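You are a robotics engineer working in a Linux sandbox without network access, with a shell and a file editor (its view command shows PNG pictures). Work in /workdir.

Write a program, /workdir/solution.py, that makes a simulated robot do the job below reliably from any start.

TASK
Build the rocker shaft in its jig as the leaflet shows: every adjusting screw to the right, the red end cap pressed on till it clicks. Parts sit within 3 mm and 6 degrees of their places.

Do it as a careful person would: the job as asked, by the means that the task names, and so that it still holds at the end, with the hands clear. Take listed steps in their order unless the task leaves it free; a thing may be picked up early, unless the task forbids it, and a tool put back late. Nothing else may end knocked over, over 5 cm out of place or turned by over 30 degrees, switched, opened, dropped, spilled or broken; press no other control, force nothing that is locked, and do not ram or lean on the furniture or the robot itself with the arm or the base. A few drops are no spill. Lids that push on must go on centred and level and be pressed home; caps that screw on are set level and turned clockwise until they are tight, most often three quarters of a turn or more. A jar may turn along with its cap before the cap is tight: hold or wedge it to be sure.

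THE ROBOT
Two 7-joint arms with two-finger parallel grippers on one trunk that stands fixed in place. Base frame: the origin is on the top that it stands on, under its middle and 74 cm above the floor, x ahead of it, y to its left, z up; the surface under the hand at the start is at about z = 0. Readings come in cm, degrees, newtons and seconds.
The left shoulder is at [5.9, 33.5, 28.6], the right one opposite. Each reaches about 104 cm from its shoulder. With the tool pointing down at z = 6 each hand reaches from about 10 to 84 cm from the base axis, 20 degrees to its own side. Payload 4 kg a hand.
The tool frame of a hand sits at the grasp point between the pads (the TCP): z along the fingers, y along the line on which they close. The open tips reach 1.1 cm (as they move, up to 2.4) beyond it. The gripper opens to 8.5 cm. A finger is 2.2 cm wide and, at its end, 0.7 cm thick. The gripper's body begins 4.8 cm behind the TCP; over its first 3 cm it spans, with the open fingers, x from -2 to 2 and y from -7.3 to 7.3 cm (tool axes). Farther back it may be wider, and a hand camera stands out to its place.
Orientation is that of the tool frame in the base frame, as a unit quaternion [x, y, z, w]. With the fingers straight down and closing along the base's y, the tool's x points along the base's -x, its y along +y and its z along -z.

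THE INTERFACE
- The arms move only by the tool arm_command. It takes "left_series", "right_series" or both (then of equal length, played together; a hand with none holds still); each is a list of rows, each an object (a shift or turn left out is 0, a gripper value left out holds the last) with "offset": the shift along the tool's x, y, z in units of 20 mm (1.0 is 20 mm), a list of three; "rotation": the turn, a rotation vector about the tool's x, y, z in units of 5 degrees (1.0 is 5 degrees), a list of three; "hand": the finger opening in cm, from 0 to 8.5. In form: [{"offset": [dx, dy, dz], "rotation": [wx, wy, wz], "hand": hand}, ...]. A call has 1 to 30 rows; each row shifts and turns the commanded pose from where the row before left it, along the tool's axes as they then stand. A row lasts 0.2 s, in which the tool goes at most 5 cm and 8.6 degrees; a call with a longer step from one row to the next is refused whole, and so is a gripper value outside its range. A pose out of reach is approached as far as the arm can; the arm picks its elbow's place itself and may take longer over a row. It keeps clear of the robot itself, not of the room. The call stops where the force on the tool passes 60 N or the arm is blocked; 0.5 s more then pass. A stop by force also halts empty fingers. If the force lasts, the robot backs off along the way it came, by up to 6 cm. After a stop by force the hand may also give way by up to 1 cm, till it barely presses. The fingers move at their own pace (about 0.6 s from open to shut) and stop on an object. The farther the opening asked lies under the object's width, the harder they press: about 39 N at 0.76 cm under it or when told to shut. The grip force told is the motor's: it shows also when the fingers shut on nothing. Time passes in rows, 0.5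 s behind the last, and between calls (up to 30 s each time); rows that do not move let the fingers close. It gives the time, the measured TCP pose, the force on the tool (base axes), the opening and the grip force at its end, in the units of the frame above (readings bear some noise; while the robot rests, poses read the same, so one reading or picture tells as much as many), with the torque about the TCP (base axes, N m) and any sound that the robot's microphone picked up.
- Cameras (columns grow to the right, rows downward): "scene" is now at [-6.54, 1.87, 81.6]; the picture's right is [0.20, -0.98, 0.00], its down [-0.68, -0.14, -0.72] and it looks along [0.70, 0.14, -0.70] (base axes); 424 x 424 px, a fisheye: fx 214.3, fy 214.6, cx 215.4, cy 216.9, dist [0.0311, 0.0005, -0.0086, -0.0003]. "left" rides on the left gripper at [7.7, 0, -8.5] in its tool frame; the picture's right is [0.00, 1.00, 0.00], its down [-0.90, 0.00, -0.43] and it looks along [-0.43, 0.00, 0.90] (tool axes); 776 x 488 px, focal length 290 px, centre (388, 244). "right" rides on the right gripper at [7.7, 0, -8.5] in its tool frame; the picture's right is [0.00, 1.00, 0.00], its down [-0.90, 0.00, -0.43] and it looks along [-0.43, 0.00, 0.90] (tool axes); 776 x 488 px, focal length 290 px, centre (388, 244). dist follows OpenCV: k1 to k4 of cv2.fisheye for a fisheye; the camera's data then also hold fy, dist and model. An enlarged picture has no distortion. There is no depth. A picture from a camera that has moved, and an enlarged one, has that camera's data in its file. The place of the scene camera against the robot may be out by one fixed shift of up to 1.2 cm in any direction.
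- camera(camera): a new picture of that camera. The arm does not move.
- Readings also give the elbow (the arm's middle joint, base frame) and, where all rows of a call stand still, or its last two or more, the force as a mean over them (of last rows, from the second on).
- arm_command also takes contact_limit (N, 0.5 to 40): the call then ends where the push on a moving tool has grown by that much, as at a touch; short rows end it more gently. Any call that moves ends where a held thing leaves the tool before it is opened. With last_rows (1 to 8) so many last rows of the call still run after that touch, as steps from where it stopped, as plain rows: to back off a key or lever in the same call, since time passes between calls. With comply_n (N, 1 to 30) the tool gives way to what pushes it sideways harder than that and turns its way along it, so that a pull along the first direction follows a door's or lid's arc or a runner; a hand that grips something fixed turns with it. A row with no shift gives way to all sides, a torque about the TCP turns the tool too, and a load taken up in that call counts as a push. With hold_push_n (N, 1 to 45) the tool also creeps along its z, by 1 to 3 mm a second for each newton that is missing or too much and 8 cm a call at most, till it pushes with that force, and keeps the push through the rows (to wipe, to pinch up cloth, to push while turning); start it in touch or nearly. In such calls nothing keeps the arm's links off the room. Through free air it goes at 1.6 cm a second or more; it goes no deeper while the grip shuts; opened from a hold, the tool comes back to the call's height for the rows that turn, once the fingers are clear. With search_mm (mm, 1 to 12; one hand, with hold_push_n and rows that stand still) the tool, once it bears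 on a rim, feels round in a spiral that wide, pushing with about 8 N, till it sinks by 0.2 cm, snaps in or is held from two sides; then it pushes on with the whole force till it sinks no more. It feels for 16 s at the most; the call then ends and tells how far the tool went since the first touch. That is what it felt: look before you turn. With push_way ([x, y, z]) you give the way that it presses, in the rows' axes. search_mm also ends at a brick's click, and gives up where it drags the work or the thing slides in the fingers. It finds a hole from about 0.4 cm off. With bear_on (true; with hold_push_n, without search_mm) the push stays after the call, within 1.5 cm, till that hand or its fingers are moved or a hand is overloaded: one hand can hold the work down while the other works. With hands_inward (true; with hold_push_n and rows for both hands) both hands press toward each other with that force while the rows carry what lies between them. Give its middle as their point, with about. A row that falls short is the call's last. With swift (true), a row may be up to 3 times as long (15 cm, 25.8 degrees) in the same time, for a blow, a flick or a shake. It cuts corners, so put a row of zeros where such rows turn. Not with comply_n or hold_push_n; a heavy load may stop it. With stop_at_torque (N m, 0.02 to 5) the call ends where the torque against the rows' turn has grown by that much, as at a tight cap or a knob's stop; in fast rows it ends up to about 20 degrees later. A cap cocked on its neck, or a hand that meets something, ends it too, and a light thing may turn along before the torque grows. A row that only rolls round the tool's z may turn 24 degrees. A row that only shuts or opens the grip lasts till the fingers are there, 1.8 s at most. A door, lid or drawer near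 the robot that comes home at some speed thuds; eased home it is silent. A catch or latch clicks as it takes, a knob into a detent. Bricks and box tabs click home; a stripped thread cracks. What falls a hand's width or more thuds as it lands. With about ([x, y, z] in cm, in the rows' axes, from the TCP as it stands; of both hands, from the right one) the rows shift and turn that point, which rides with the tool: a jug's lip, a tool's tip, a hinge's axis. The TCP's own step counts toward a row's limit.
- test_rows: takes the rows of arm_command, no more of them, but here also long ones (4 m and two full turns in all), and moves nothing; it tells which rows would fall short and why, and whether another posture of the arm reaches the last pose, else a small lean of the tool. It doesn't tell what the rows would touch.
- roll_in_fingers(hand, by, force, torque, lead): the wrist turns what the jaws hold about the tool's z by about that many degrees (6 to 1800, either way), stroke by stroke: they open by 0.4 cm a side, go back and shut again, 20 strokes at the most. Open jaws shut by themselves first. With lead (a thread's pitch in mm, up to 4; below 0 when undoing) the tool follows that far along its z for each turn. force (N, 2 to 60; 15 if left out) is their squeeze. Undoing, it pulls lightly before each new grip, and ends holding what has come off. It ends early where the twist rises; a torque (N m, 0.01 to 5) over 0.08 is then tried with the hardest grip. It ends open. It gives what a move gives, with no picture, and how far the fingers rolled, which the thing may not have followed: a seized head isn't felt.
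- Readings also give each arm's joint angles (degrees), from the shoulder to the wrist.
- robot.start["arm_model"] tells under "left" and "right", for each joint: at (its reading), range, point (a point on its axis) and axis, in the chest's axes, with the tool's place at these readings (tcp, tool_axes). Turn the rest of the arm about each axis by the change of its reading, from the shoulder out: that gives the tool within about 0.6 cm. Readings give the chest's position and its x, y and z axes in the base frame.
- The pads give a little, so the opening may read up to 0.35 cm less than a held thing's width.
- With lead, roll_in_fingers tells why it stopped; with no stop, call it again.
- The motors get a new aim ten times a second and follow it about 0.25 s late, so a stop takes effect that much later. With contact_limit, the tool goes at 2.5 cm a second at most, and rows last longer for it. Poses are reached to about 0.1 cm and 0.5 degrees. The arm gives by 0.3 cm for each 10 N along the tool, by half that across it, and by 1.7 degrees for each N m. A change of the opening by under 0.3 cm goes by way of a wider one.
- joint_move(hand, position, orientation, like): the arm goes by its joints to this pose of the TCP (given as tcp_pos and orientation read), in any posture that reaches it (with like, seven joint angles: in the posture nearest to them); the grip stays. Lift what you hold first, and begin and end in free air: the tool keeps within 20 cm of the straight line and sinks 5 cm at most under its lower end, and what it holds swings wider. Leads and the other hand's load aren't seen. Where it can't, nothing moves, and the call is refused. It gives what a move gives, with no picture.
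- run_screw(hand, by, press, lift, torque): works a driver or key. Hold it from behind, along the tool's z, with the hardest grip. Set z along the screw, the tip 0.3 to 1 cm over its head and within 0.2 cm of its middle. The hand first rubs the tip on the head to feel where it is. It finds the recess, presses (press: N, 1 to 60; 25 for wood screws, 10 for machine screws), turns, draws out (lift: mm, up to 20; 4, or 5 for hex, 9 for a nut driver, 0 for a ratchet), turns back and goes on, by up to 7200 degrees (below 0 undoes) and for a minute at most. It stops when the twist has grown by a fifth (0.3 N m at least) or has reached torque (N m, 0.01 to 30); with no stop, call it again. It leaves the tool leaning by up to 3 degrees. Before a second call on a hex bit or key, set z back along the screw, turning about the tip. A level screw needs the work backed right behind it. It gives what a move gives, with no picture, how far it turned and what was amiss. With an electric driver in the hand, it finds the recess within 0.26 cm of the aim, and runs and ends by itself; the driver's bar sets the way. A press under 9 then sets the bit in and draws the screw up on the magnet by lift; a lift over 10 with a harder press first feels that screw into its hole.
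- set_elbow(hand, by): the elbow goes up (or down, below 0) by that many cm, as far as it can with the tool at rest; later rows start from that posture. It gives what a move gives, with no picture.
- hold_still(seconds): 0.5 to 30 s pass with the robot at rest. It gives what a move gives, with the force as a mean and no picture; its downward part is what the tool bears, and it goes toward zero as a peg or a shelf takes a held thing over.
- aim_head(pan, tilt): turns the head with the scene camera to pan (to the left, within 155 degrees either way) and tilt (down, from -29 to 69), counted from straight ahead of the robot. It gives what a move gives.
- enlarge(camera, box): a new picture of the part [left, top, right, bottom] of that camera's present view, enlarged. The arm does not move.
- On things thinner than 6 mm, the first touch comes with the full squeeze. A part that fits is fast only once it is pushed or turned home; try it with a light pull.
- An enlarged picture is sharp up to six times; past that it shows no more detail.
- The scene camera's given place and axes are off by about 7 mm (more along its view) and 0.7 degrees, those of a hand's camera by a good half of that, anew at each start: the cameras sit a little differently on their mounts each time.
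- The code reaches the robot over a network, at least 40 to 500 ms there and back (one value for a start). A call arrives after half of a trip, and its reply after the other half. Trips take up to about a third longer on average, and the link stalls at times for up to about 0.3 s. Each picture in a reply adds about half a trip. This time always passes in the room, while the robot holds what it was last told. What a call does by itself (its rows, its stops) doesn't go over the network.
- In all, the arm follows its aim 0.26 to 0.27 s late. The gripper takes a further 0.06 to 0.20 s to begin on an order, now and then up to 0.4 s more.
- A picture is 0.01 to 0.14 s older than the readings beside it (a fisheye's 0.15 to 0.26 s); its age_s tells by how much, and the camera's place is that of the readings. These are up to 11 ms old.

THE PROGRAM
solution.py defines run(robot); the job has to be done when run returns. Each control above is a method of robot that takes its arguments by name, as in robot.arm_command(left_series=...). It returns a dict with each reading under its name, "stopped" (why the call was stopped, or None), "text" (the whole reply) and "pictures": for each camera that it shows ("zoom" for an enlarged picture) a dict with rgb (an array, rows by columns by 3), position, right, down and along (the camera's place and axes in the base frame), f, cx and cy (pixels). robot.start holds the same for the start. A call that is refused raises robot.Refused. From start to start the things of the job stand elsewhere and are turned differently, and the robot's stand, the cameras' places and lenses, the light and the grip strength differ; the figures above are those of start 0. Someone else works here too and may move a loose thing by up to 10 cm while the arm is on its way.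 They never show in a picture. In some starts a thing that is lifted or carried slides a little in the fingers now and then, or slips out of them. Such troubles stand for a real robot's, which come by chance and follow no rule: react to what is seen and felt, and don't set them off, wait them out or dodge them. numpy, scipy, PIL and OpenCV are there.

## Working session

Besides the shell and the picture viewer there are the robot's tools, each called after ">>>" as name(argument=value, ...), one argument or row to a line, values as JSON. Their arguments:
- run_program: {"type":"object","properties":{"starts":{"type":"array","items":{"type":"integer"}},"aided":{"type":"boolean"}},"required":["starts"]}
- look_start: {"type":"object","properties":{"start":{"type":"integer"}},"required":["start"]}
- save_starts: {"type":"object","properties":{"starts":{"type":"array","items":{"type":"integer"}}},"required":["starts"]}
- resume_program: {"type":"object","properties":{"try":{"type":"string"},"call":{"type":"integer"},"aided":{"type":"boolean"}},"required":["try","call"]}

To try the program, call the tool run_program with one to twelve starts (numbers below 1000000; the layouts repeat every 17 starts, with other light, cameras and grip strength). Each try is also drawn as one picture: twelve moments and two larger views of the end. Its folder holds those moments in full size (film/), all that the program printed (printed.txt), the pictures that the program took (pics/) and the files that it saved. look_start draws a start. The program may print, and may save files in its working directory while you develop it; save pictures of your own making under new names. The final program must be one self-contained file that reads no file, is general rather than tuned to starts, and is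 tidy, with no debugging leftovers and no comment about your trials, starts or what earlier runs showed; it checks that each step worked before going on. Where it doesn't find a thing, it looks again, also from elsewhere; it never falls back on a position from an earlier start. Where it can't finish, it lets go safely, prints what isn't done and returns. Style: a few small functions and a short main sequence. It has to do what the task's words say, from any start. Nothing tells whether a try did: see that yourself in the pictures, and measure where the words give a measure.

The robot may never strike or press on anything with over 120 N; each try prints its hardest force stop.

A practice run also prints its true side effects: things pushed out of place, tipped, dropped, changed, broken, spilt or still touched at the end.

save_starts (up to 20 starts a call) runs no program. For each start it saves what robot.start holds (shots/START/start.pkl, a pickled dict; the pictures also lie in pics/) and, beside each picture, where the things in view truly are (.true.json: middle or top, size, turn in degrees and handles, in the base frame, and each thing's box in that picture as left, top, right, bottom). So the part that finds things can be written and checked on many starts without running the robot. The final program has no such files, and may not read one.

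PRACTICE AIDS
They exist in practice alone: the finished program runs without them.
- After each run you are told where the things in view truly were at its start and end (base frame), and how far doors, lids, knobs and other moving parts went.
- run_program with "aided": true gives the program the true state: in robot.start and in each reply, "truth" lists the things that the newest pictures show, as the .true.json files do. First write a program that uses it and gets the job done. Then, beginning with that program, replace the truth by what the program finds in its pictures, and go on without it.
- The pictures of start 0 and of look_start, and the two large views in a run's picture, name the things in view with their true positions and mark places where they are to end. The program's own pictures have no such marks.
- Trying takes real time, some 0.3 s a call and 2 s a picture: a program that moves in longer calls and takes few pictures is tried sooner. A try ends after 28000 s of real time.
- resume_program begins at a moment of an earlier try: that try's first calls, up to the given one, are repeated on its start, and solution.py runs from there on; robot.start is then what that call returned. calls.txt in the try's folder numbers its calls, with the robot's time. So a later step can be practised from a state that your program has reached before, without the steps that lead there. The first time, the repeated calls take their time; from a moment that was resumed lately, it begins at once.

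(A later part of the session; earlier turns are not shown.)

```bash
cd /workdir && cat src/b_see.py src/c_find.py
```

```text
# ---------------------------------------------------------------- pictures

@dataclass
class View:
    """A pinhole picture and the pose of its camera."""
    rgb: np.ndarray
    pose: np.ndarray
    focal: float
    centre: tuple
    robot: tuple = ()

    @classmethod
    def of(cls, picture, robot=()):
        pose = shift(*picture["position"])
        pose[:3, :3] = Rotation.from_matrix(np.array([picture[k] for k in ("right", "down", "along")]).T).as_matrix()
        rgb = cv2.GaussianBlur(picture["rgb"].astype(np.float32), (0, 0), 0.8)
        return cls(rgb, pose, picture["f"], (picture["cx"], picture["cy"]), robot)

    def on(self, mount):
        return replace(self, pose=self.pose @ mount)

    def project(self, points):
        seen = apply(inv(self.pose), points)
        return seen[..., :2] / np.maximum(seen[..., 2:], 1e-3) * self.focal + self.centre

    def inside(self, pixels, border=2):
        return ((pixels > border) & (pixels < np.array(self.rgb.shape[1::-1]) - 1 - border)).all(-1)

    def hidden(self, points, screens=()):
        """Which points lie behind one of the screens, or behind the robot as it stood for this picture."""
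        hidden = np.zeros(len(points), bool)
        for solid, pose in [*screens, *self.robot]:
            hidden |= solid.hides(apply(inv(pose), self.pose[:3, 3]), apply(inv(pose), points))
        return hidden


def outline(view, solid, pose, screens):
    """The edge points of a solid that show in the view: place in the solid, weight, pixel, normal, pixels per cm."""
    edges = solid.edges
    eye = apply(inv(pose), view.pose[:3, 3])
    facing = np.einsum("nfk,nk->nf", edges[:, 6:12].reshape(-1, 2, 3), eye - edges[:, :3]) > 0
    sharp = np.einsum("nk,nk->n", edges[:, 6:9], edges[:, 9:12]) < 0.8
    edges = edges[(facing[:, 0] != facing[:, 1]) | (facing.all(1) & sharp)]
    points = apply(pose, edges[:, :3])
    shown = view.inside(view.project(points)) & ~view.hidden(points, [(solid, pose), *screens])
    edges, points = edges[shown], points[shown]
    pixels = view.project(points)
    along = (view.project(apply(pose, edges[:, :3] + 0.01 * edges[:, 3:6])) - pixels) / 0.01
    scale = view.focal / apply(inv(view.pose), points)[:, 2]
    return edges[:, :3], edges[:, 12] * norm(along, axis=1) / scale, pixels, unit(along)[:, ::-1] * [1, -1], scale


def edge_offsets(view, pixels, normals, spread):
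    """Across each edge point: the offset in pixels of the likeliest step in the picture, and how clear it is."""
    steps = np.linspace(-2.5, 2.5, 41)
    spread = np.maximum(spread, 1.2)[:, None]
    along = normals[:, None, ::-1] * [1, -1]
    where = (pixels[:, None] + (steps * spread)[..., None] * normals[:, None]).astype(np.float32)
    half = np.maximum(1.0, spread / 8)[..., None] * normals[:, None]

    def colour(offset):
        return sum(cv2.remap(view.rgb, (where + offset + k * along).astype(np.float32), None, cv2.INTER_LINEAR,
                             borderMode=cv2.BORDER_REPLICATE) for k in (-1.5, 0, 1.5)) / 3

    ahead, behind = colour(half), colour(-half)
    step = norm(ahead - behind, axis=-1)
    contrast = step / ((ahead + behind).mean(-1) / 2 + 25)
    peak = (step >= np.roll(step, 1, 1)) & (step >= np.roll(step, -1, 1))
    merit = peak * contrast / (contrast + 0.12) * np.exp(-steps ** 2 / 2)
    best = merit[:, 1:-1].argmax(1) + 1
    row = np.arange(len(best))
    before, at, after = (step[row, best + k] for k in (-1, 0, 1))
    fine = np.clip((after - before) / (2 * np.maximum(2 * at - before - after, 1e-6)), -0.5, 0.5)
    return (steps[best] + fine * (steps[1] - steps[0])) * spread[:, 0], merit[row, best]


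def agreement(views, solid, pose, screens=(), spread=0.04):
    """How well the solid's edges show in the views, from 0 to 1, and the length of edge by which that is judged."""
    met = total = 0.0
    for view in views:
        _, length, pixels, normals, scale = outline(view, solid, pose, screens)
        if len(pixels):
            met += edge_offsets(view, pixels, normals, spread * scale)[1] @ length
            total += length.sum()
    return met / max(total, 1e-6), total / len(views)


def fit(views, solid, pose, freedom, screens=(), pivot=np.eye(4), camera_freedom=(0,) * 6):
    """Moves the solid, and if allowed the camera on its mount, till its edges lie on those in the views.

    A freedom gives the likely size of each of the three shifts and three turns, in the axes of the pivot.
    Returns the pose and the camera's correction."""
    sizes = np.array([*freedom, *camera_freedom], float)
    free = np.eye(12)[sizes > 0] * sizes
    guess = np.zeros(len(free))

    def placed(values):
        step = values @ free
        return pose @ pivot @ twist(step[:6]) @ inv(pivot), twist(step[6:])

    for spread in np.repeat((0.25, 0.15, 0.1, 0.06, 0.04, 0.03), 2):
        slopes, misses = [np.eye(len(free))], [-guess]
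        place, mount = placed(guess)
        nudged = [placed(guess + 1e-3 * axis) for axis in np.eye(len(free))]
        for view in views:
            points, length, pixels, normals, scale = outline(view.on(mount), solid, place, screens)
            if len(points) > 10:
                offset, merit = edge_offsets(view, pixels, normals, spread * scale)
                weight = np.sqrt(merit * length / 0.3) / (spread * scale + 0.5)
                moved = [((view.on(m).project(apply(p, points)) - pixels) * normals).sum(1) / 1e-3 for p, m in nudged]
                slopes.append(np.transpose(moved) * weight[:, None])
                misses.append(offset * weight)
        guess = guess + np.linalg.lstsq(np.vstack(slopes), np.concatenate(misses), rcond=None)[0]
    return placed(guess)


# ---------------------------------------------------------------- finding things on the bench

PIXELS_PER_CM = 5
COLOURS = {"steel": (-0.25, 0.53, 0.1), "white": (-0.23, 0.52, 0.25), "black": (-0.08, 0.4, -0.8), "any": (0, 0, 0),
           "brass": (0.2, -0.8, -0.1), "copper": (0.8, -0.1, 0), "red": (0.9, 0, -0.9), "plate": (-0.42, 0.22, 0.1),
           "blue": (-0.42, 0.68, -0.05), "navy": (-0.47, 0.68, -0.8)}


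@dataclass(eq=False)
class Thing:
    kind: Kind
    pose: np.ndarray
    clarity: float = 1.0  # how well its edges show, from 0 to 1
    evidence: float = 0.0  # the same, summed along the edges and counted from what chance would give

    @classmethod
    def judged(cls, kind, pose, views, screens):
        clarity, length = agreement(views, kind.solid, pose, screens)
        return cls(kind, pose, clarity, (clarity - 0.25) * length)

    @classmethod
    def fitted(cls, kind, pose, views, screens=(), freedom=None, pivot=np.eye(4)):
        """The thing with its edges fitted to the views. Unless told otherwise, it only slides and turns on the bench."""
        level = abs(pose[2, 2]) > 0.999
        freedom = freedom or ((0.5, 0.5, 0, 0, 0, 0 if kind.round else 8) if level else (0.3, 0.3, 0.3, 6, 6, 6))
        return cls.judged(kind, fit(views, kind.solid, pose, freedom, screens, pivot)[0], views, screens)

    @property
    def place(self):
        return self.pose[:3, 3]

    @property
    def middle(self):
        return apply(self.pose, (self.kind.solid.low + self.kind.solid.high) / 2)

    @property
    def points(self):
        return apply(self.pose, self.kind.solid.points)

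    @property
    def body(self):
        return self.kind.solid, self.pose


def surest(things):
    return max(things, key=lambda thing: thing.evidence, default=None)


class Plan:
    """Views taken from one spot, redrawn as seen straight down, with each colour measured against the bench's."""

    def __init__(self, views, low, high):
        eye, scale = views[0].pose[:3, 3], 2 * PIXELS_PER_CM
        ys, xs = np.mgrid[high[1]:low[1]:-1 / scale, low[0]:high[0]:1 / scale]
        rgb = np.zeros((*xs.shape, 3), np.float32)
        for view in views:
            pixels = view.project(np.dstack([xs, ys, 0 * xs])).astype(np.float32)
            seen = view.inside(pixels)
            rgb[seen] = cv2.remap(view.rgb, pixels, None, cv2.INTER_LINEAR)[seen]
        centre = (eye[0] - low[0]) * scale, (high[1] - eye[1]) * scale
        self.view = View(rgb, shift(*eye) @ turn(x=180), scale * eye[2], centre, views[0].robot)
        self.sharpest = views if len(views) == 1 else [self.view]
        self.features, self.bench = self.colour_features(cv2.pyrDown(rgb))

    @staticmethod
    def colour_features(rgb):
        """Per pixel: redness, blueness, lightness and their energy, all zero on the bench; and the bench's mask."""
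        logs = np.log(rgb + 6)
        tint = np.dstack([logs[..., 0] - logs[..., 1], logs[..., 2] - logs[..., 1]])
        seen = rgb.sum(-1) > 0
        warmth = tint[..., 0] - tint[..., 1]
        bench = seen & (warmth >= np.percentile(warmth[seen], 70))
        for _ in range(4):
            bench = seen & (norm(tint - np.median(tint[bench], 0), axis=-1) < 0.055)
        tint -= np.median(tint[bench], 0)
        light = logs[..., 1] - np.median(logs[..., 1][bench])
        tint /= norm(tint, axis=-1, keepdims=True) + 0.11
        light = np.interp(light, (-1.2, -0.6, 0.05, 0.3), (-1, 0, 0, 0.3)) * (norm(tint, axis=-1) > 0.3)
        features = np.dstack([tint, light]) * seen[..., None]
        return np.dstack([features, (features ** 2).sum(-1)]).astype(np.float32), bench.astype(np.float32)

    def pixel(self, points):
        return self.view.project(points) / 2

    def point(self, pixels, z=0.0):
        rays = np.append((2 * np.asarray(pixels) - self.view.centre) / self.view.focal, np.ones((len(pixels), 1)), axis=1)
        return apply(self.view.pose, rays * (self.view.pose[2, 3] - z))

    def spots(self, colour, size, screens):
        """The pixels on the bench at which a patch of this colour and about this size stands out, the clearest first."""
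        like = np.exp(-((self.features[..., :3] - COLOURS[colour]) ** 2).sum(-1) / 0.2).astype(np.float32)
        peak = cv2.GaussianBlur(like, (0, 0), size) - 0.8 * cv2.GaussianBlur(like, (0, 0), 3 * size)
        on_bench = cv2.blur(self.bench, (101, 101)) > 0.15
        rows, columns = np.nonzero((peak == cv2.dilate(peak, np.ones((15, 15)))) & (peak > 0.08) & on_bench)
        spots = np.c_[columns, rows][np.argsort(-peak[rows, columns])]
        return spots[~self.view.hidden(self.point(spots, 2.0), screens)]

    def match(self, solid, pose, reach, by_outline=False):
        """Slides a drawing of the solid by up to reach: how well it matches at best, and its pose there."""
        rim = 12 if by_outline else 3
        origin = np.floor(self.pixel(apply(pose, solid.points)).min(0)).astype(int) - rim
        outlines = [self.pixel(apply(pose, corners)) - origin for corners in solid.corners]
        drawing = np.zeros((*(np.vstack(outlines).max(0).astype(int)[::-1] + rim + 1), 4), np.float32)
        eye = apply(inv(pose), self.view.pose[:3, 3])
        for colour, corners, pixels in zip(solid.colours, solid.corners, outlines):
            if colour != "any" or corners[0, 2] * (eye[2] - corners[0, 2]) > 0:
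                paint = (*(2.0 * np.array(COLOURS[colour])), -1e-6 if colour == "any" else -1)
                cv2.fillConvexPoly(drawing, cv2.convexHull((pixels * 16).astype(np.int32)), paint, shift=4)
        around = (cv2.erode(drawing[..., 3], np.ones((2 * rim + 1,) * 2)) < 0) & (drawing[..., 3] == 0)
        if by_outline:
            features, drawing = self.bench, (drawing[..., 3] + around) / around.sum()
        else:
            features, energy = self.features, (drawing[..., :3] ** 2).sum() / 4
            drawing[around, :3] -= COLOURS[solid.colours[0]]
            drawing /= energy
        margin = int(reach * PIXELS_PER_CM)
        window = cv2.warpAffine(features, np.float32([[1, 0, margin - origin[0]], [0, 1, margin - origin[1]]]),
                                tuple(np.array(drawing.shape[1::-1]) + 2 * margin), flags=cv2.INTER_NEAREST)
        _, best, _, at = cv2.minMaxLoc(cv2.matchTemplate(window, drawing.astype(np.float32), cv2.TM_CCORR))
        here, there = self.point([origin, origin + at - margin], pose[2, 3])
        return best, shift(*(there - here)) @ pose

    def best_match(self, solid, poses, reach, by_outline=False):
        return max((self.match(solid, pose, reach, by_outline) for pose in poses), key=lambda found: found[0])

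    def find(self, kind, screens, rests=None, spots=None):
        """Whatever could be a thing of this kind, in any of the ways in which it can lie."""
        if spots is None:
            spots = self.spots(*(kind.patch or (kind.solid.colours[0], 4)), screens)[:10]
        found, tried = [], []
        for spot, rest in product(spots, rests or kind.rests):
            middle = Thing(kind, rest).middle
            x, y, _ = self.point([spot], middle[2])[0]
            yaws = [0] if kind.round and abs(rest[2, 2]) > 0.9 else range(0, 360, 15)
            poses = [shift(x, y) @ turn(z=yaw) @ shift(*-middle[:2]) @ rest for yaw in yaws]
            match, pose = self.best_match(kind.solid, poses, 1.5 + kind.length / 4)
            if match > 0.2 and not any(np.allclose(pose, other, atol=0.2) for other in tried):
                tried.append(pose)
                thing = Thing.fitted(kind, pose, self.sharpest, screens)
                likely = 1 if rest is kind.rests[0] else 0.85
                found.append(replace(thing, evidence=thing.evidence * min(match / 0.6, 1) * likely))
        return [thing for thing in found if thing.clarity > 0.33 and thing.evidence > 0.7]

    def overlap(self, a, b):
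        """The share of the smaller thing's outline that lies within the other's."""
        shapes = [cv2.convexHull(self.pixel(t.points).astype(np.float32)) for t in (a, b)]
        return cv2.intersectConvexConvex(*shapes)[0] / min(map(cv2.contourArea, shapes))

    def find_parts(self, wanted, screens, phantoms=()):
        """The surest things of the wanted kinds. Other ways to lie are tried where a part isn't found upright."""
        wanted, kept = list(wanted), []
        for upright in True, False:
            hiding = screens + [thing.body for thing in kept]
            found = [thing for kind in dict.fromkeys(wanted) for thing in self.find(kind, hiding, kind.rests[:1] if upright else None)]
            for thing in sorted(found, key=lambda thing: -thing.evidence):
                sure = thing.evidence > 0.1 * agreement([self.view], *thing.body, hiding)[1] or not upright
                others = kept + [phantom for phantom in phantoms if phantom.kind is thing.kind]
                if thing.kind in wanted and sure and all(self.overlap(thing, other) < 0.3 for other in others):
                    kept.append(thing)
                    wanted.remove(thing.kind)
        return kept

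    def find_leaflet(self, jig):
        pose = jig @ shift(y=25)
        for reach, spread in (60, 12), (8, 4), (3, 1.5):
            match, pose = self.best_match(LEAFLET.solid, [pose @ turn(z=k * spread) for k in range(-2, 3)], reach, by_outline=True)
        return Thing(LEAFLET, pose) if match > 0.12 else None

    def find_bin(self):
        """All the room that the dark blue bin could take up."""
        navy = (norm(self.features[..., :2] - COLOURS["navy"][:2], axis=-1) < 0.12) & (self.features[..., 2] < -0.4)
        outlines = cv2.findContours(navy.astype(np.uint8), cv2.RETR_EXTERNAL, cv2.CHAIN_APPROX_SIMPLE)[0]
        largest = max(outlines, key=cv2.contourArea, default=None)
        if largest is not None and cv2.contourArea(largest) > 800:
            corners = cv2.boxPoints(cv2.minAreaRect(largest))
            return Thing(Kind("bin", Solid(("navy", np.vstack([self.point(corners, z) for z in (0, 8)])), berth=1)), np.eye(4))

    def find_wall(self, jig):
        """The wall behind the jig, which rises from the far edge of the bench."""
        rows, columns = np.nonzero(cv2.erode(self.bench, np.ones((7, 7))))
        points = apply(inv(jig), self.point(np.c_[columns, rows]))
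        depths = np.histogram(points[np.abs(points[:, 0]) < 45, 1], np.arange(100))[0]
        return Thing(WALL, jig @ shift(y=max(30, np.flatnonzero(depths > 100).max() + 1)))
```

```bash
cd /workdir && cat src/d_arm.py src/e_plan.py
```

```text
# ---------------------------------------------------------------- the arms

class Setback(Exception):
    """A step didn't go as meant; the hand is free again or can be opened, and the step may be tried anew."""


class Failure(Exception):
    """The job can't be finished."""


def tip_reach(width):
    """How far the fingertips stand beyond the TCP at this opening."""
    return 2.4 - 5.7 * (1 - np.sqrt(1 - (width / 11.4 - 0.105) ** 2))


HOUSING = Solid(*[("black", piece) for piece in (
    box((-2, 0), (-1.5, 1.5), (-4.8, -8)), box((0, 2), (-1.5, 1.5), (-4.8, -8)), drum(4, (-8.5, -17), sides=8),
    box((-5.5, -3), (-1.7, 1.7), (-8.3, -12)), box((6.4, 9.8), (-1.3, 1.3), (-8, -14)), box((3.5, 8), (-4.5, 4.5), (-14, -16.5)))])


@cache
def gripper(width, whole=True):
    """The hand with its camera in the tool's frame, or only its fingers."""
    tip, pad, pieces = tip_reach(width), width / 2, []
    for side in np.array([1, -1]):
        pieces += [box((-1.1, 1.1), (side * pad, side * (pad + 0.7)), (tip, tip - 3.75)),
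                   box((-0.8, 0.8), (side * (pad + 0.7), side * (pad + 1.4)), (tip - 0.8, tip - 4)),
                   np.vstack([box((-1.5, 1.5), (side * (pad + 0.4), side * (pad + 2)), (tip - 4,)),
                              box((-1.5, 1.5), (side * (pad + 3),), (tip - 4.4,)),
                              box((-1.95, 1.95), (side * 1.5, side * (6.2 + width / 8)), (-7, -8.5))])]
    return Solid(*[("black", piece) for piece in pieces + HOUSING.corners * whole], step=1.3)


@cache
def skin(solid):
    """Points that cover a solid closely enough to test it for collisions."""
    coarse = Solid(*zip(solid.colours, solid.corners), step=1.3)
    points = np.vstack([coarse.points, coarse.edges[:, :3]])
    return points[np.unique((points / 0.6).round(), axis=0, return_index=True)[1]]


def clearance(poses, points, obstacles, reach=2.0):
    """For each pose, how far the points that ride with it stay from the obstacles, up to reach."""
    middle = (points.min(0) + points.max(0)) / 2
    radius = norm(points - middle, axis=1).max() + reach
    middles = apply(poses, middle[None])[:, 0]
    gaps = np.full(len(poses), reach)
    for solid, place in obstacles:
        back = inv(place)
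        near = solid.distance(apply(back, middles), radius) < radius
        if near.any():
            gaps[near] = np.minimum(gaps[near], solid.distance(apply(back @ poses[near], points), reach).min(1))
    return gaps


class Chain:
    """The joints of one arm. Every method works on many postures at once."""

    def __init__(self, model, chest):
        self.points, self.axes = np.add(model["point"], chest), unit(np.array(model["axis"]))
        self.zero, self.limits = np.array(model["at"]), np.array(model["range"], float)
        self.tool = shift(*np.add(model["tcp"], chest))
        self.tool[:3, :3] = Rotation.from_matrix(np.transpose(model["tool_axes"])).as_matrix()
        self.screws = np.zeros((7, 4, 4))
        self.screws[:, :3, :3] = np.cross(np.eye(3), self.axes[:, None])
        self.screws[:, :3, 3] = np.cross(self.points, self.axes)
        self.foot = self.points[0] * [1, 1, 0]
        self.column = Solid(("white", rod(self.foot, self.foot + [0, 0, 34], 5.5)), berth=1.5), np.eye(4)

    def frames(self, joints):
        """The tool's pose, and a point and the axis of each joint."""
        carried, points, axes = np.tile(np.eye(4), (len(joints), 1, 1)), [], []
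        for screw, point, axis, turned in zip(self.screws, self.points, self.axes, np.radians(joints - self.zero).T[..., None, None]):
            points.append(carried[:, :3, :3] @ point + carried[:, :3, 3])
            axes.append(carried[:, :3, :3] @ axis)
            carried = carried @ (np.eye(4) + np.sin(turned) * screw + (1 - np.cos(turned)) * (screw @ screw))
        return carried @ self.tool, np.stack(points, 1), np.stack(axes, 1)

    def follow(self, joints, goals, steps, free=(1,) * 7):
        """The postures in which the goals are reached with the least motion, as the arm itself does; NaN if they aren't."""
        joints = np.array(joints, float)
        lost = np.isnan(joints).any(1)
        joints[lost] = self.zero
        for _ in range(steps):
            tools, points, axes = self.frames(joints)
            miss = np.c_[(goals[:, :3, 3] - tools[:, :3, 3]) / 30, np.radians(spin(goals @ inv(tools)))]
            slopes = np.dstack([np.cross(axes, tools[:, None, :3, 3] - points) / 30, axes]) * np.array(free)[:, None]
            step = (slopes @ np.linalg.solve(slopes.swapaxes(1, 2) @ slopes + 1e-3 * np.eye(6), miss[..., None]))[..., 0]
            joints += np.degrees(step / np.maximum(1, 2 * np.abs(step).max(1, keepdims=True)))
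        joints[lost | (norm(miss, axis=1) > 0.03)] = np.nan
        return joints

    def solve(self, goals, swivel):
        """Postures with the elbow up, swung aside by so much."""
        joints = np.tile([0.0, 20, swivel, 90, 0, 70, 0], (len(goals), 1))
        joints[:, 0] = heading((apply(goals, [[0, 0, -31]])[:, 0] - self.foot).T) * self.axes[0, 2] + swivel
        tools, _, axes = self.frames(joints)
        joints[:, 6] = np.einsum("nk,nk->n", spin(goals @ inv(tools)), axes[:, 6])
        return wrapped(self.follow(joints, goals, 14, free=(1, 1, 0, 1, 1, 1, 1)))

    def strain(self, joints, obstacles):
        """A cost for postures near a joint's end, a singularity or an obstacle; infinite where they won't do."""
        spare = np.minimum(joints - self.limits[:, 0], self.limits[:, 1] - joints).min(1)
        spare = np.nan_to_num(np.min([spare, joints[:, 3] - 12, joints[:, 5] - 8], axis=0))
        tools, points, _ = self.frames(np.nan_to_num(joints))
        knots = points[:, 1], points[:, 3], points[:, 5], apply(tools, [[0, 0, -18]])[:, 0]
        balls = np.stack([a + (b - a) * k for a, b in zip(knots, knots[1:]) for k in np.linspace(0.2, 1, 5)], 1)[:, 1:]
        gap = np.min([solid.distance(apply(inv(place), balls), 10).min(1) for solid, place in obstacles], axis=0) - 6
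        gap = np.minimum(gap, self.column[0].distance(balls[:, 7:], 10).min(1) - 6)
        return np.where((spare > 3) & (gap > 0), np.maximum(0, 15 - spare) / 10 + np.maximum(0, 3 - gap) / 3, np.inf)

    def bodies(self, joints, width):
        """The arm in one posture, as solids."""
        (tool,), (points,), _ = self.frames(np.array([joints]))
        knots = points[1], points[3], points[5], apply(tool, [0, 0, -15])
        links = Solid(*[("white", rod(a - 4 * unit(b - a), b + 4 * unit(b - a), 5.2)) for a, b in zip(knots, knots[1:])], berth=3)
        hand = Solid(*zip(gripper(width).colours, gripper(width).corners), berth=4)
        return [(self.column[0], np.eye(4)), (links, np.eye(4)), (hand, tool)]


class Arm:
    def __init__(self, robot, side):
        self.robot, self.side = robot, side
        self.chain = Chain(robot.start["arm_model"][side], robot.start["chest position"])
        self.read(robot.start)
        camera = View.of(robot.start["pictures"][side])
        self.camera = replace(camera, pose=inv(self.pose) @ camera.pose)
        self.mount = np.eye(4)  # how the camera really sits against its given place
        self.jig = None  # the jig's pose as this hand has measured it
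        self.parking = self.joints

    def read(self, reply):
        self.pose = shift(*reply[f"{self.side}_tcp_pos"])
        self.pose[:3, :3] = Rotation.from_quat(reply[f"{self.side}_orientation"]).as_matrix()
        self.joints = np.array(reply[f"{self.side}_joint angles"], float)
        self.width = reply[f"{self.side}_width"]
        return reply

    def command(self, rows, **options):
        return self.read(self.robot.arm_command(**{f"{self.side}_series": rows}, **options))

    def rows(self, poses, pace, most_turn=8.0):
        rows = []
        for here, there in zip([self.pose, *poses], poses):
            step = inv(here) @ there
            count = int(np.ceil(max(norm(step[:3, 3]) / pace, norm(spin(step)) / most_turn, 1)))
            part = spin(step) / count
            rows += [{"offset": (step[:3, 3] @ turn(*part * k)[:3, :3] / count / 2).tolist(), "rotation": (part / 5).tolist()}
                     for k in range(count)]
        return rows

    def move(self, *poses, pace=4.0, **options):
        """Goes straight from pose to pose, by so many cm a row, until something stops it."""
        rows = self.rows(poses, pace)
        for first in range(0, len(rows), 30):
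            reply = self.command(rows[first:first + 30], **options)
            if reply["stopped"]:
                break
        return reply

    def go(self, *poses, pace=4.0):
        """Like move, but the last pose must be reached."""
        stopped = self.move(*poses, pace=pace)["stopped"]
        distance, angle = apart(self.pose, poses[-1])
        if stopped or distance > 2 or angle > 5:
            raise Setback(stopped or "the arm fell short")

    def shifted(self, x=0.0, y=0.0, z=0.0):
        return shift(x, y, z) @ self.pose

    def settle(self, pose, point=(0, 0, 0), within=0.05):
        """Goes to the pose. The arm turns in coarse steps, so shifts alone then bring this point of the tool's frame into place."""
        self.go(pose, pace=1.5)
        for _ in range(5):
            miss = apply(pose, point) - apply(self.pose, point)
            if norm(miss * [1, 1, 0.5]) < within:
                break
            self.go(self.shifted(*0.75 * miss))

    def can_follow(self, poses):
        reply = self.robot.test_rows(**{f"{self.side}_series": self.rows(poses, 100, 90)})
        return "fall short" not in reply["text"]

    def off(self, joints):
        """How many cm the elbow and the hand are from this posture; five degrees at the wrist count as one."""
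        _, (here, there), _ = self.chain.frames(np.array([self.joints, joints]))
        return max(norm(here - there, axis=1).max(), np.abs(self.joints - joints)[4:].max() / 5)

    def swing(self, joints):
        """Goes by the joints to this posture, in stages short enough to stay near the straight way."""
        start = self.joints
        count = int(np.ceil((np.abs(joints - start) / [60, 60, 60, 60, 90, 60, 120]).max())) if self.off(joints) > 1.5 else 0
        for k in range(1, count + 1):
            posture = start + (joints - start) * k / count
            pose = self.chain.frames(posture[None])[0][0]
            reply = self.read(self.robot.joint_move(hand=self.side, position=pose[:3, 3].tolist(), like=posture.tolist(),
                                                    orientation=Rotation.from_matrix(pose[:3, :3]).as_quat().tolist()))
            if reply["stopped"] or self.off(posture) > 10:
                raise Setback(reply["stopped"] or "the arm took another posture")

    def grip(self, width):
        return self.command([{"hand": float(np.clip(width, 0, 8.5))}])

    def look(self, points, margin):
        """A picture from the hand, enlarged on these points and so many cm around them."""
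        seen, frame = apply(inv(self.pose), np.reshape(points, (-1, 3))), np.array(self.camera.rgb.shape[1::-1])
        pixels, rim = self.camera.project(seen), margin * self.camera.focal / norm(seen - self.camera.pose[:3, 3], axis=1)[:, None]
        low, high = (pixels - rim).min(0), (pixels + rim).max(0)
        half = frame / 2 * np.clip(((high - low) / frame).max(), 1 / 6, 1)
        middle = np.clip((low + high) / 2, half, frame - half)
        picture = self.robot.enlarge(camera=self.side, box=np.r_[middle - half, middle + half].tolist())["pictures"]["zoom"]
        return View.of(picture, [(gripper(round(self.width, 1), whole=False), self.pose)]).on(self.mount)


# ---------------------------------------------------------------- choosing how to move

BENCH = Solid(("white", box((-300, 300), (-300, 300), (-20, 0)))), np.eye(4)
LEANS = (0, -20, 20, -33, 33, -45, 45)
LOOK_BACK = shift(z=-10)  # from the grasp to where the hand looks at a part
OVER_STACK = 20.5  # a height at which a carried part passes over everything in the jig


@dataclass
class Grasp:
    thing: Thing
    tool: np.ndarray
    width: float
    opening: float
    cost: float

    @property
    def hold(self):
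        """The part's pose in the tool's frame."""
        return inv(self.tool) @ self.thing.pose


@dataclass
class Goal:
    """Where a part is to go, with three heights above that pose."""
    pose: np.ndarray
    entry: float  # from where it comes straight down
    least: float  # down to where the hand should be able to lead it
    caught: float  # below where it can be let go
    cost: float = 0.0
    stage: int = 0  # 0 is in the jig, 1 on the bench and nearer to upright, 2 on the bench and only handier
    shun: tuple = (0, 0, 0)  # the line along which the hand's camera had better not look

    @property
    def final(self):
        return self.stage == 0


@dataclass
class Job:
    arm: Arm
    grasp: Grasp
    goal: Goal
    posture: np.ndarray  # of the arm where it looks at the part
    way: list  # the tool's poses from the lift to above the goal
    cost: float


def pointing_down(yaw, tilt=0.0):
    """The tool with its fingers closing along this heading, tilted about that line."""
    return turn(z=yaw - 90) @ turn(y=180 + tilt)


def lowest(solid, pose):
    return apply(pose, solid.points)[:, 2].min()


def grasps(thing, grips, cramped=False):
    """The ways to take a thing, with the fingertips as low as what it lies on allows; if cramped, narrower and higher."""
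    kind, found = thing.kind, []
    thin = kind.height < 1
    on_peg = thin and abs(thing.place[2] - WASHER.rests[0][2, 3]) < 0.2
    floor = 0.95 if on_peg else lowest(*thing.body) + (0.07 if thin else 0.25)
    for (point, direction, width, cost), side, tilt in product(grips, (1, -1), LEANS):
        across = side * thing.pose[:3, :3] @ direction
        if abs(across[2]) < (0.14 if kind.round else 0.45):
            tool, tip = pointing_down(heading(across), tilt), tip_reach(width)
            pad = -0.8 * np.sign(tool[2, 0]) * (thin and tilt != 0), 0, tip - min(kind.height / 2 + 0.15, 0.95)
            tool[:3, 3] = apply(thing.pose, point) - apply(tool, pad)
            tool[2, 3] += max(0, floor - apply(tool, box((-1.1, 1.1), (0,), (tip,)))[:, 2].min())
            if clearance(thing.pose[None], skin(kind.solid), [(HOUSING, tool)]) > 0.5:
                found += [Grasp(thing, shift(z=rise) @ tool, width, min(8.5, round(width + (0.6 if cramped else 1.2), 1)),
                                cost + abs(tilt) / 20 + 2 * abs(across[2]) + 2 * rise + cramped)
                          for rise in (0, 0.45, 0.9) if not rise or cramped and rise < kind.height - 0.6]
    return found


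def crowding(tools, width, obstacles, need):
    """A cost for how near the hand comes to the obstacles at each pose; infinite if nearer than need."""
    gaps = clearance(tools, skin(gripper(round(width, 1))), obstacles)
    return np.where(gaps > need, np.maximum(0, need + 1 - gaps), np.inf)


def postures(arm, tools, obstacles):
    """For each pose of the tool the arm's best posture and its cost."""
    swivels = np.array([0, -30, 30, -60, 60])
    joints = np.stack([arm.chain.solve(tools, swivel) for swivel in swivels])
    costs = np.stack([arm.chain.strain(some, obstacles) for some in joints]) + np.abs(swivels)[:, None] / 60
    best = costs.argmin(0), np.arange(len(tools))
    return joints[best], costs[best]


def carrying_ways(grasp, goal):
    """Ways from the grasp to above the goal, each with a cost: low or high, straight or bent, rolling either way round."""
    solid, hold = grasp.thing.kind.solid, grasp.hold
    start, end = grasp.tool, shift(z=goal.entry) @ goal.pose @ inv(hold)
    span = (end - start)[:2, 3]
    aside = unit(span[::-1] * [1, -1])
    brink = max(0.0, 1 - 12 / norm(span + 1e-6))
    low, entry = max(3.4, lowest(*grasp.thing.body) + 2), lowest(solid, end @ hold)
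    roll = wrapped(heading(end[:3, 1]) - heading(start[:3, 1]))
    shapes = [(height, bend * side, cost + 0.3 * abs(side)) for side in (0, 1, -1)
              for height, bend, cost in ((low, 11, 0), (low + 2.5, 11, 0.7), (OVER_STACK + 1, 15, 2))]
    for (height, bend, cost), yaw in product(shapes, (roll, roll - 360 * np.sign(roll))):
        way = []
        for along, out, turned, level in [(0, 0, 0, height), (brink / 2, 1, 1 / 3, height), (brink, 1, 2 / 3, height),
                                          (0.25 + 0.75 * brink, 0.75, 1, max(height, entry)), (1, 0, 1, max(height, entry))]:
            tool = turn(z=yaw * turned) @ between(start, turn(z=-yaw) @ end, turned)
            tool[:2, 3] = start[:2, 3] + span * along + aside * bend * out
            tool[2, 3] += level - lowest(solid, tool @ hold)
            way.append(tool)
        yield [*way, end], cost + abs(yaw) / 180


def rehearse(arm, joints, ways, obstacles):
    """Follows many ways at once from these postures: the worst strain on each, and the tool's poses leg by leg."""
    strain, legs = np.zeros(len(ways)), []
    for a, b in zip(ways.swapaxes(0, 1), ways.swapaxes(0, 1)[1:]):
        distance, angle = apart(a, b)
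        count = int(np.ceil(max(distance.max() / 4, angle.max() / 20, 1)))
        legs.append(np.stack([between(a, b, k / count) for k in range(1, count + 1)], 1))
        path = [joints := arm.chain.follow(joints, tools, 3) for tools in legs[-1].swapaxes(0, 1)]
        strain = np.maximum(strain, arm.chain.strain(np.vstack(path), obstacles).reshape(count, -1).max(0))
    return strain, legs


def best_way(arm, options, obstacles):
    """Of options, each a grasp, a posture, a goal and a cost, the job that the arm can do best; or None."""
    jobs = [Job(arm, grasp, goal, posture, way, cost + more)
            for grasp, posture, goal, cost in options for way, more in carrying_ways(grasp, goal)]
    ways = np.array([[job.grasp.tool @ LOOK_BACK, job.grasp.tool, *job.way,
                      shift(z=job.goal.least - job.goal.entry) @ job.way[-1]] for job in jobs])
    strain, legs = rehearse(arm, np.array([job.posture for job in jobs]), ways, obstacles)
    best, costs = None, strain + [job.cost for job in jobs]
    for index in np.argsort(costs):
        if costs[index] >= (best.cost if best else np.inf):
            break
        job, grasp = jobs[index], jobs[index].grasp
        lift, tools = legs[1][index], np.vstack([leg[index] for leg in legs[2:-1]])
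        tools = np.vstack([tools, between(tools[:-1], tools[1:], 0.5)])
        load = clearance(tools @ grasp.hold, skin(grasp.thing.kind.solid), obstacles).min()
        cost = costs[index] + max(crowding(tools, grasp.width, obstacles, 0.6).max(), crowding(lift, grasp.width, obstacles, 0.1).max())
        if load > 0.8 and cost < (best.cost if best else np.inf):
            best = replace(job, cost=cost)
    return best


def within_reach(arm, choices, obstacles, from_here=False):
    """The grasps that the arm can do, each with the posture from which it looks at the thing and with a cost."""
    around, obstacles, takes = [*obstacles, arm.chain.column], [*obstacles, BENCH], []
    for opening in {grasp.opening for grasp in choices}:
        some = [grasp for grasp in choices if grasp.opening == opening]
        tools = np.array([grasp.tool for grasp in some])
        costs = np.max([crowding(tools @ shift(z=-back), opening, around, 0.1 + back / 10) for back in (0, 2, 4, 7, 10)], axis=0)
        joints, strain = postures(arm, tools, obstacles)
        if from_here:
            joints, strain = np.tile(arm.joints, (len(some), 1)), 0
        joints = arm.chain.follow(joints, tools @ LOOK_BACK, 6)
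        costs += np.maximum(strain, arm.chain.strain(joints, obstacles)) + np.where(clearance(tools, skin(gripper(opening)), [BENCH]) > 0, 0, np.inf)
        takes += [(grasp, posture, grasp.cost + cost) for grasp, posture, cost in zip(some, joints, costs) if cost < np.inf]
    return takes


def plan_job(arm, takes, goals, obstacles):
    """The best way for one arm to take a thing in one of these ways and bring it to one of its goals; or None."""
    if not takes or not goals:
        return None
    obstacles, pairs = [*obstacles, BENCH], list(product(takes, goals))
    starts = np.array([grasp.tool for grasp, _, _ in takes])[:, None]
    ends = inv(np.array([grasp.hold for grasp, _, _ in takes]))[:, None]
    ends = np.array([shift(z=goal.least) @ goal.pose for goal in goals]) @ ends
    turning = apart(*np.reshape(np.broadcast_arrays(starts, ends), (2, -1, 4, 4)))[1]
    shunned = np.abs((ends[..., :3, 0] * [goal.shun for goal in goals]).sum(-1)).ravel()
    ends = ends.reshape(-1, 4, 4)
    guesses = [take[2] + goal.cost for take, goal in pairs] + shunned + (180 - lean(ends)) / 30 + turning / 180
    ranking = np.array([i for i in np.argsort(guesses) if lean(ends[i]) > 129 and abs(ends[i, 2, 1]) < 0.5])
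    widths = np.array([take[0].width for take, _ in pairs])
    for first in range(0, min(len(ranking), 900), 150):
        some = ranking[first:first + 150]
        costs = guesses[some] + postures(arm, ends[some], obstacles)[1]
        for width in set(widths[some]):
            rows = widths[some] == width
            costs[rows] += crowding(ends[some[rows]], width + 0.5, [*obstacles, arm.chain.column], 0.05) / 2
        options = [(*pairs[some[i]][0][:2], pairs[some[i]][1], costs[i]) for i in np.argsort(costs) if costs[i] < np.inf]
        for group in options[:4], options[4:40:3]:
            job = group and best_way(arm, group, obstacles)
            if job:
                return job


def plan_swing(arm, goal, obstacles, rng):
    """Postures by which the empty hand gets to the goal posture without touching anything; or None."""
    here, obstacles, hand = arm.joints, [*obstacles, BENCH], skin(gripper(round(arm.width, 1)))
    ends = arm.chain.frames(np.array([here, goal]))[0]
    end_gaps = clearance(ends, hand, [*obstacles, arm.chain.column], 3)

    def free(a, b):
        path = np.linspace(a, b, int(np.abs(b - a).max() / 2.5) + 2)
        if not (np.isfinite(arm.chain.strain(path, obstacles)) | (np.abs(path - here).max(1) < 12)).all():
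            return False
        tools = arm.chain.frames(path)[0]
        need = (end_gaps - 0.2 + norm(tools[:, None, :3, 3] - ends[:, :3, 3], axis=-1) / 10).min(1)
        return (clearance(tools, hand, [*obstacles, arm.chain.column], 3) > np.minimum(need, 2.5)).all()

    raised = [arm.chain.follow([here, goal], shift(z=rise) @ ends, 10) for rise in (6, 14)]
    scattered = [here + (goal - here) * rng.random() + rng.normal(0, [25, 20, 15, 20, 15, 15, 15]) * (0.3 + k / 150) for k in range(200)]
    trees = [[here]], [[goal]]
    for via in [goal, *np.vstack(raised), *scattered]:
        if np.isfinite(via).all():
            nearest = [sorted(tree, key=lambda path: norm(path[-1] - via) + 60 * len(path))[:3] for tree in trees]
            links = [next((path + [via] for path in paths if free(path[-1], via)), None) for paths in nearest]
            if all(links):
                return links[0][1:] + links[1][-2::-1]
            for tree, link in zip(trees, links):
                tree += [link] if link else []
```

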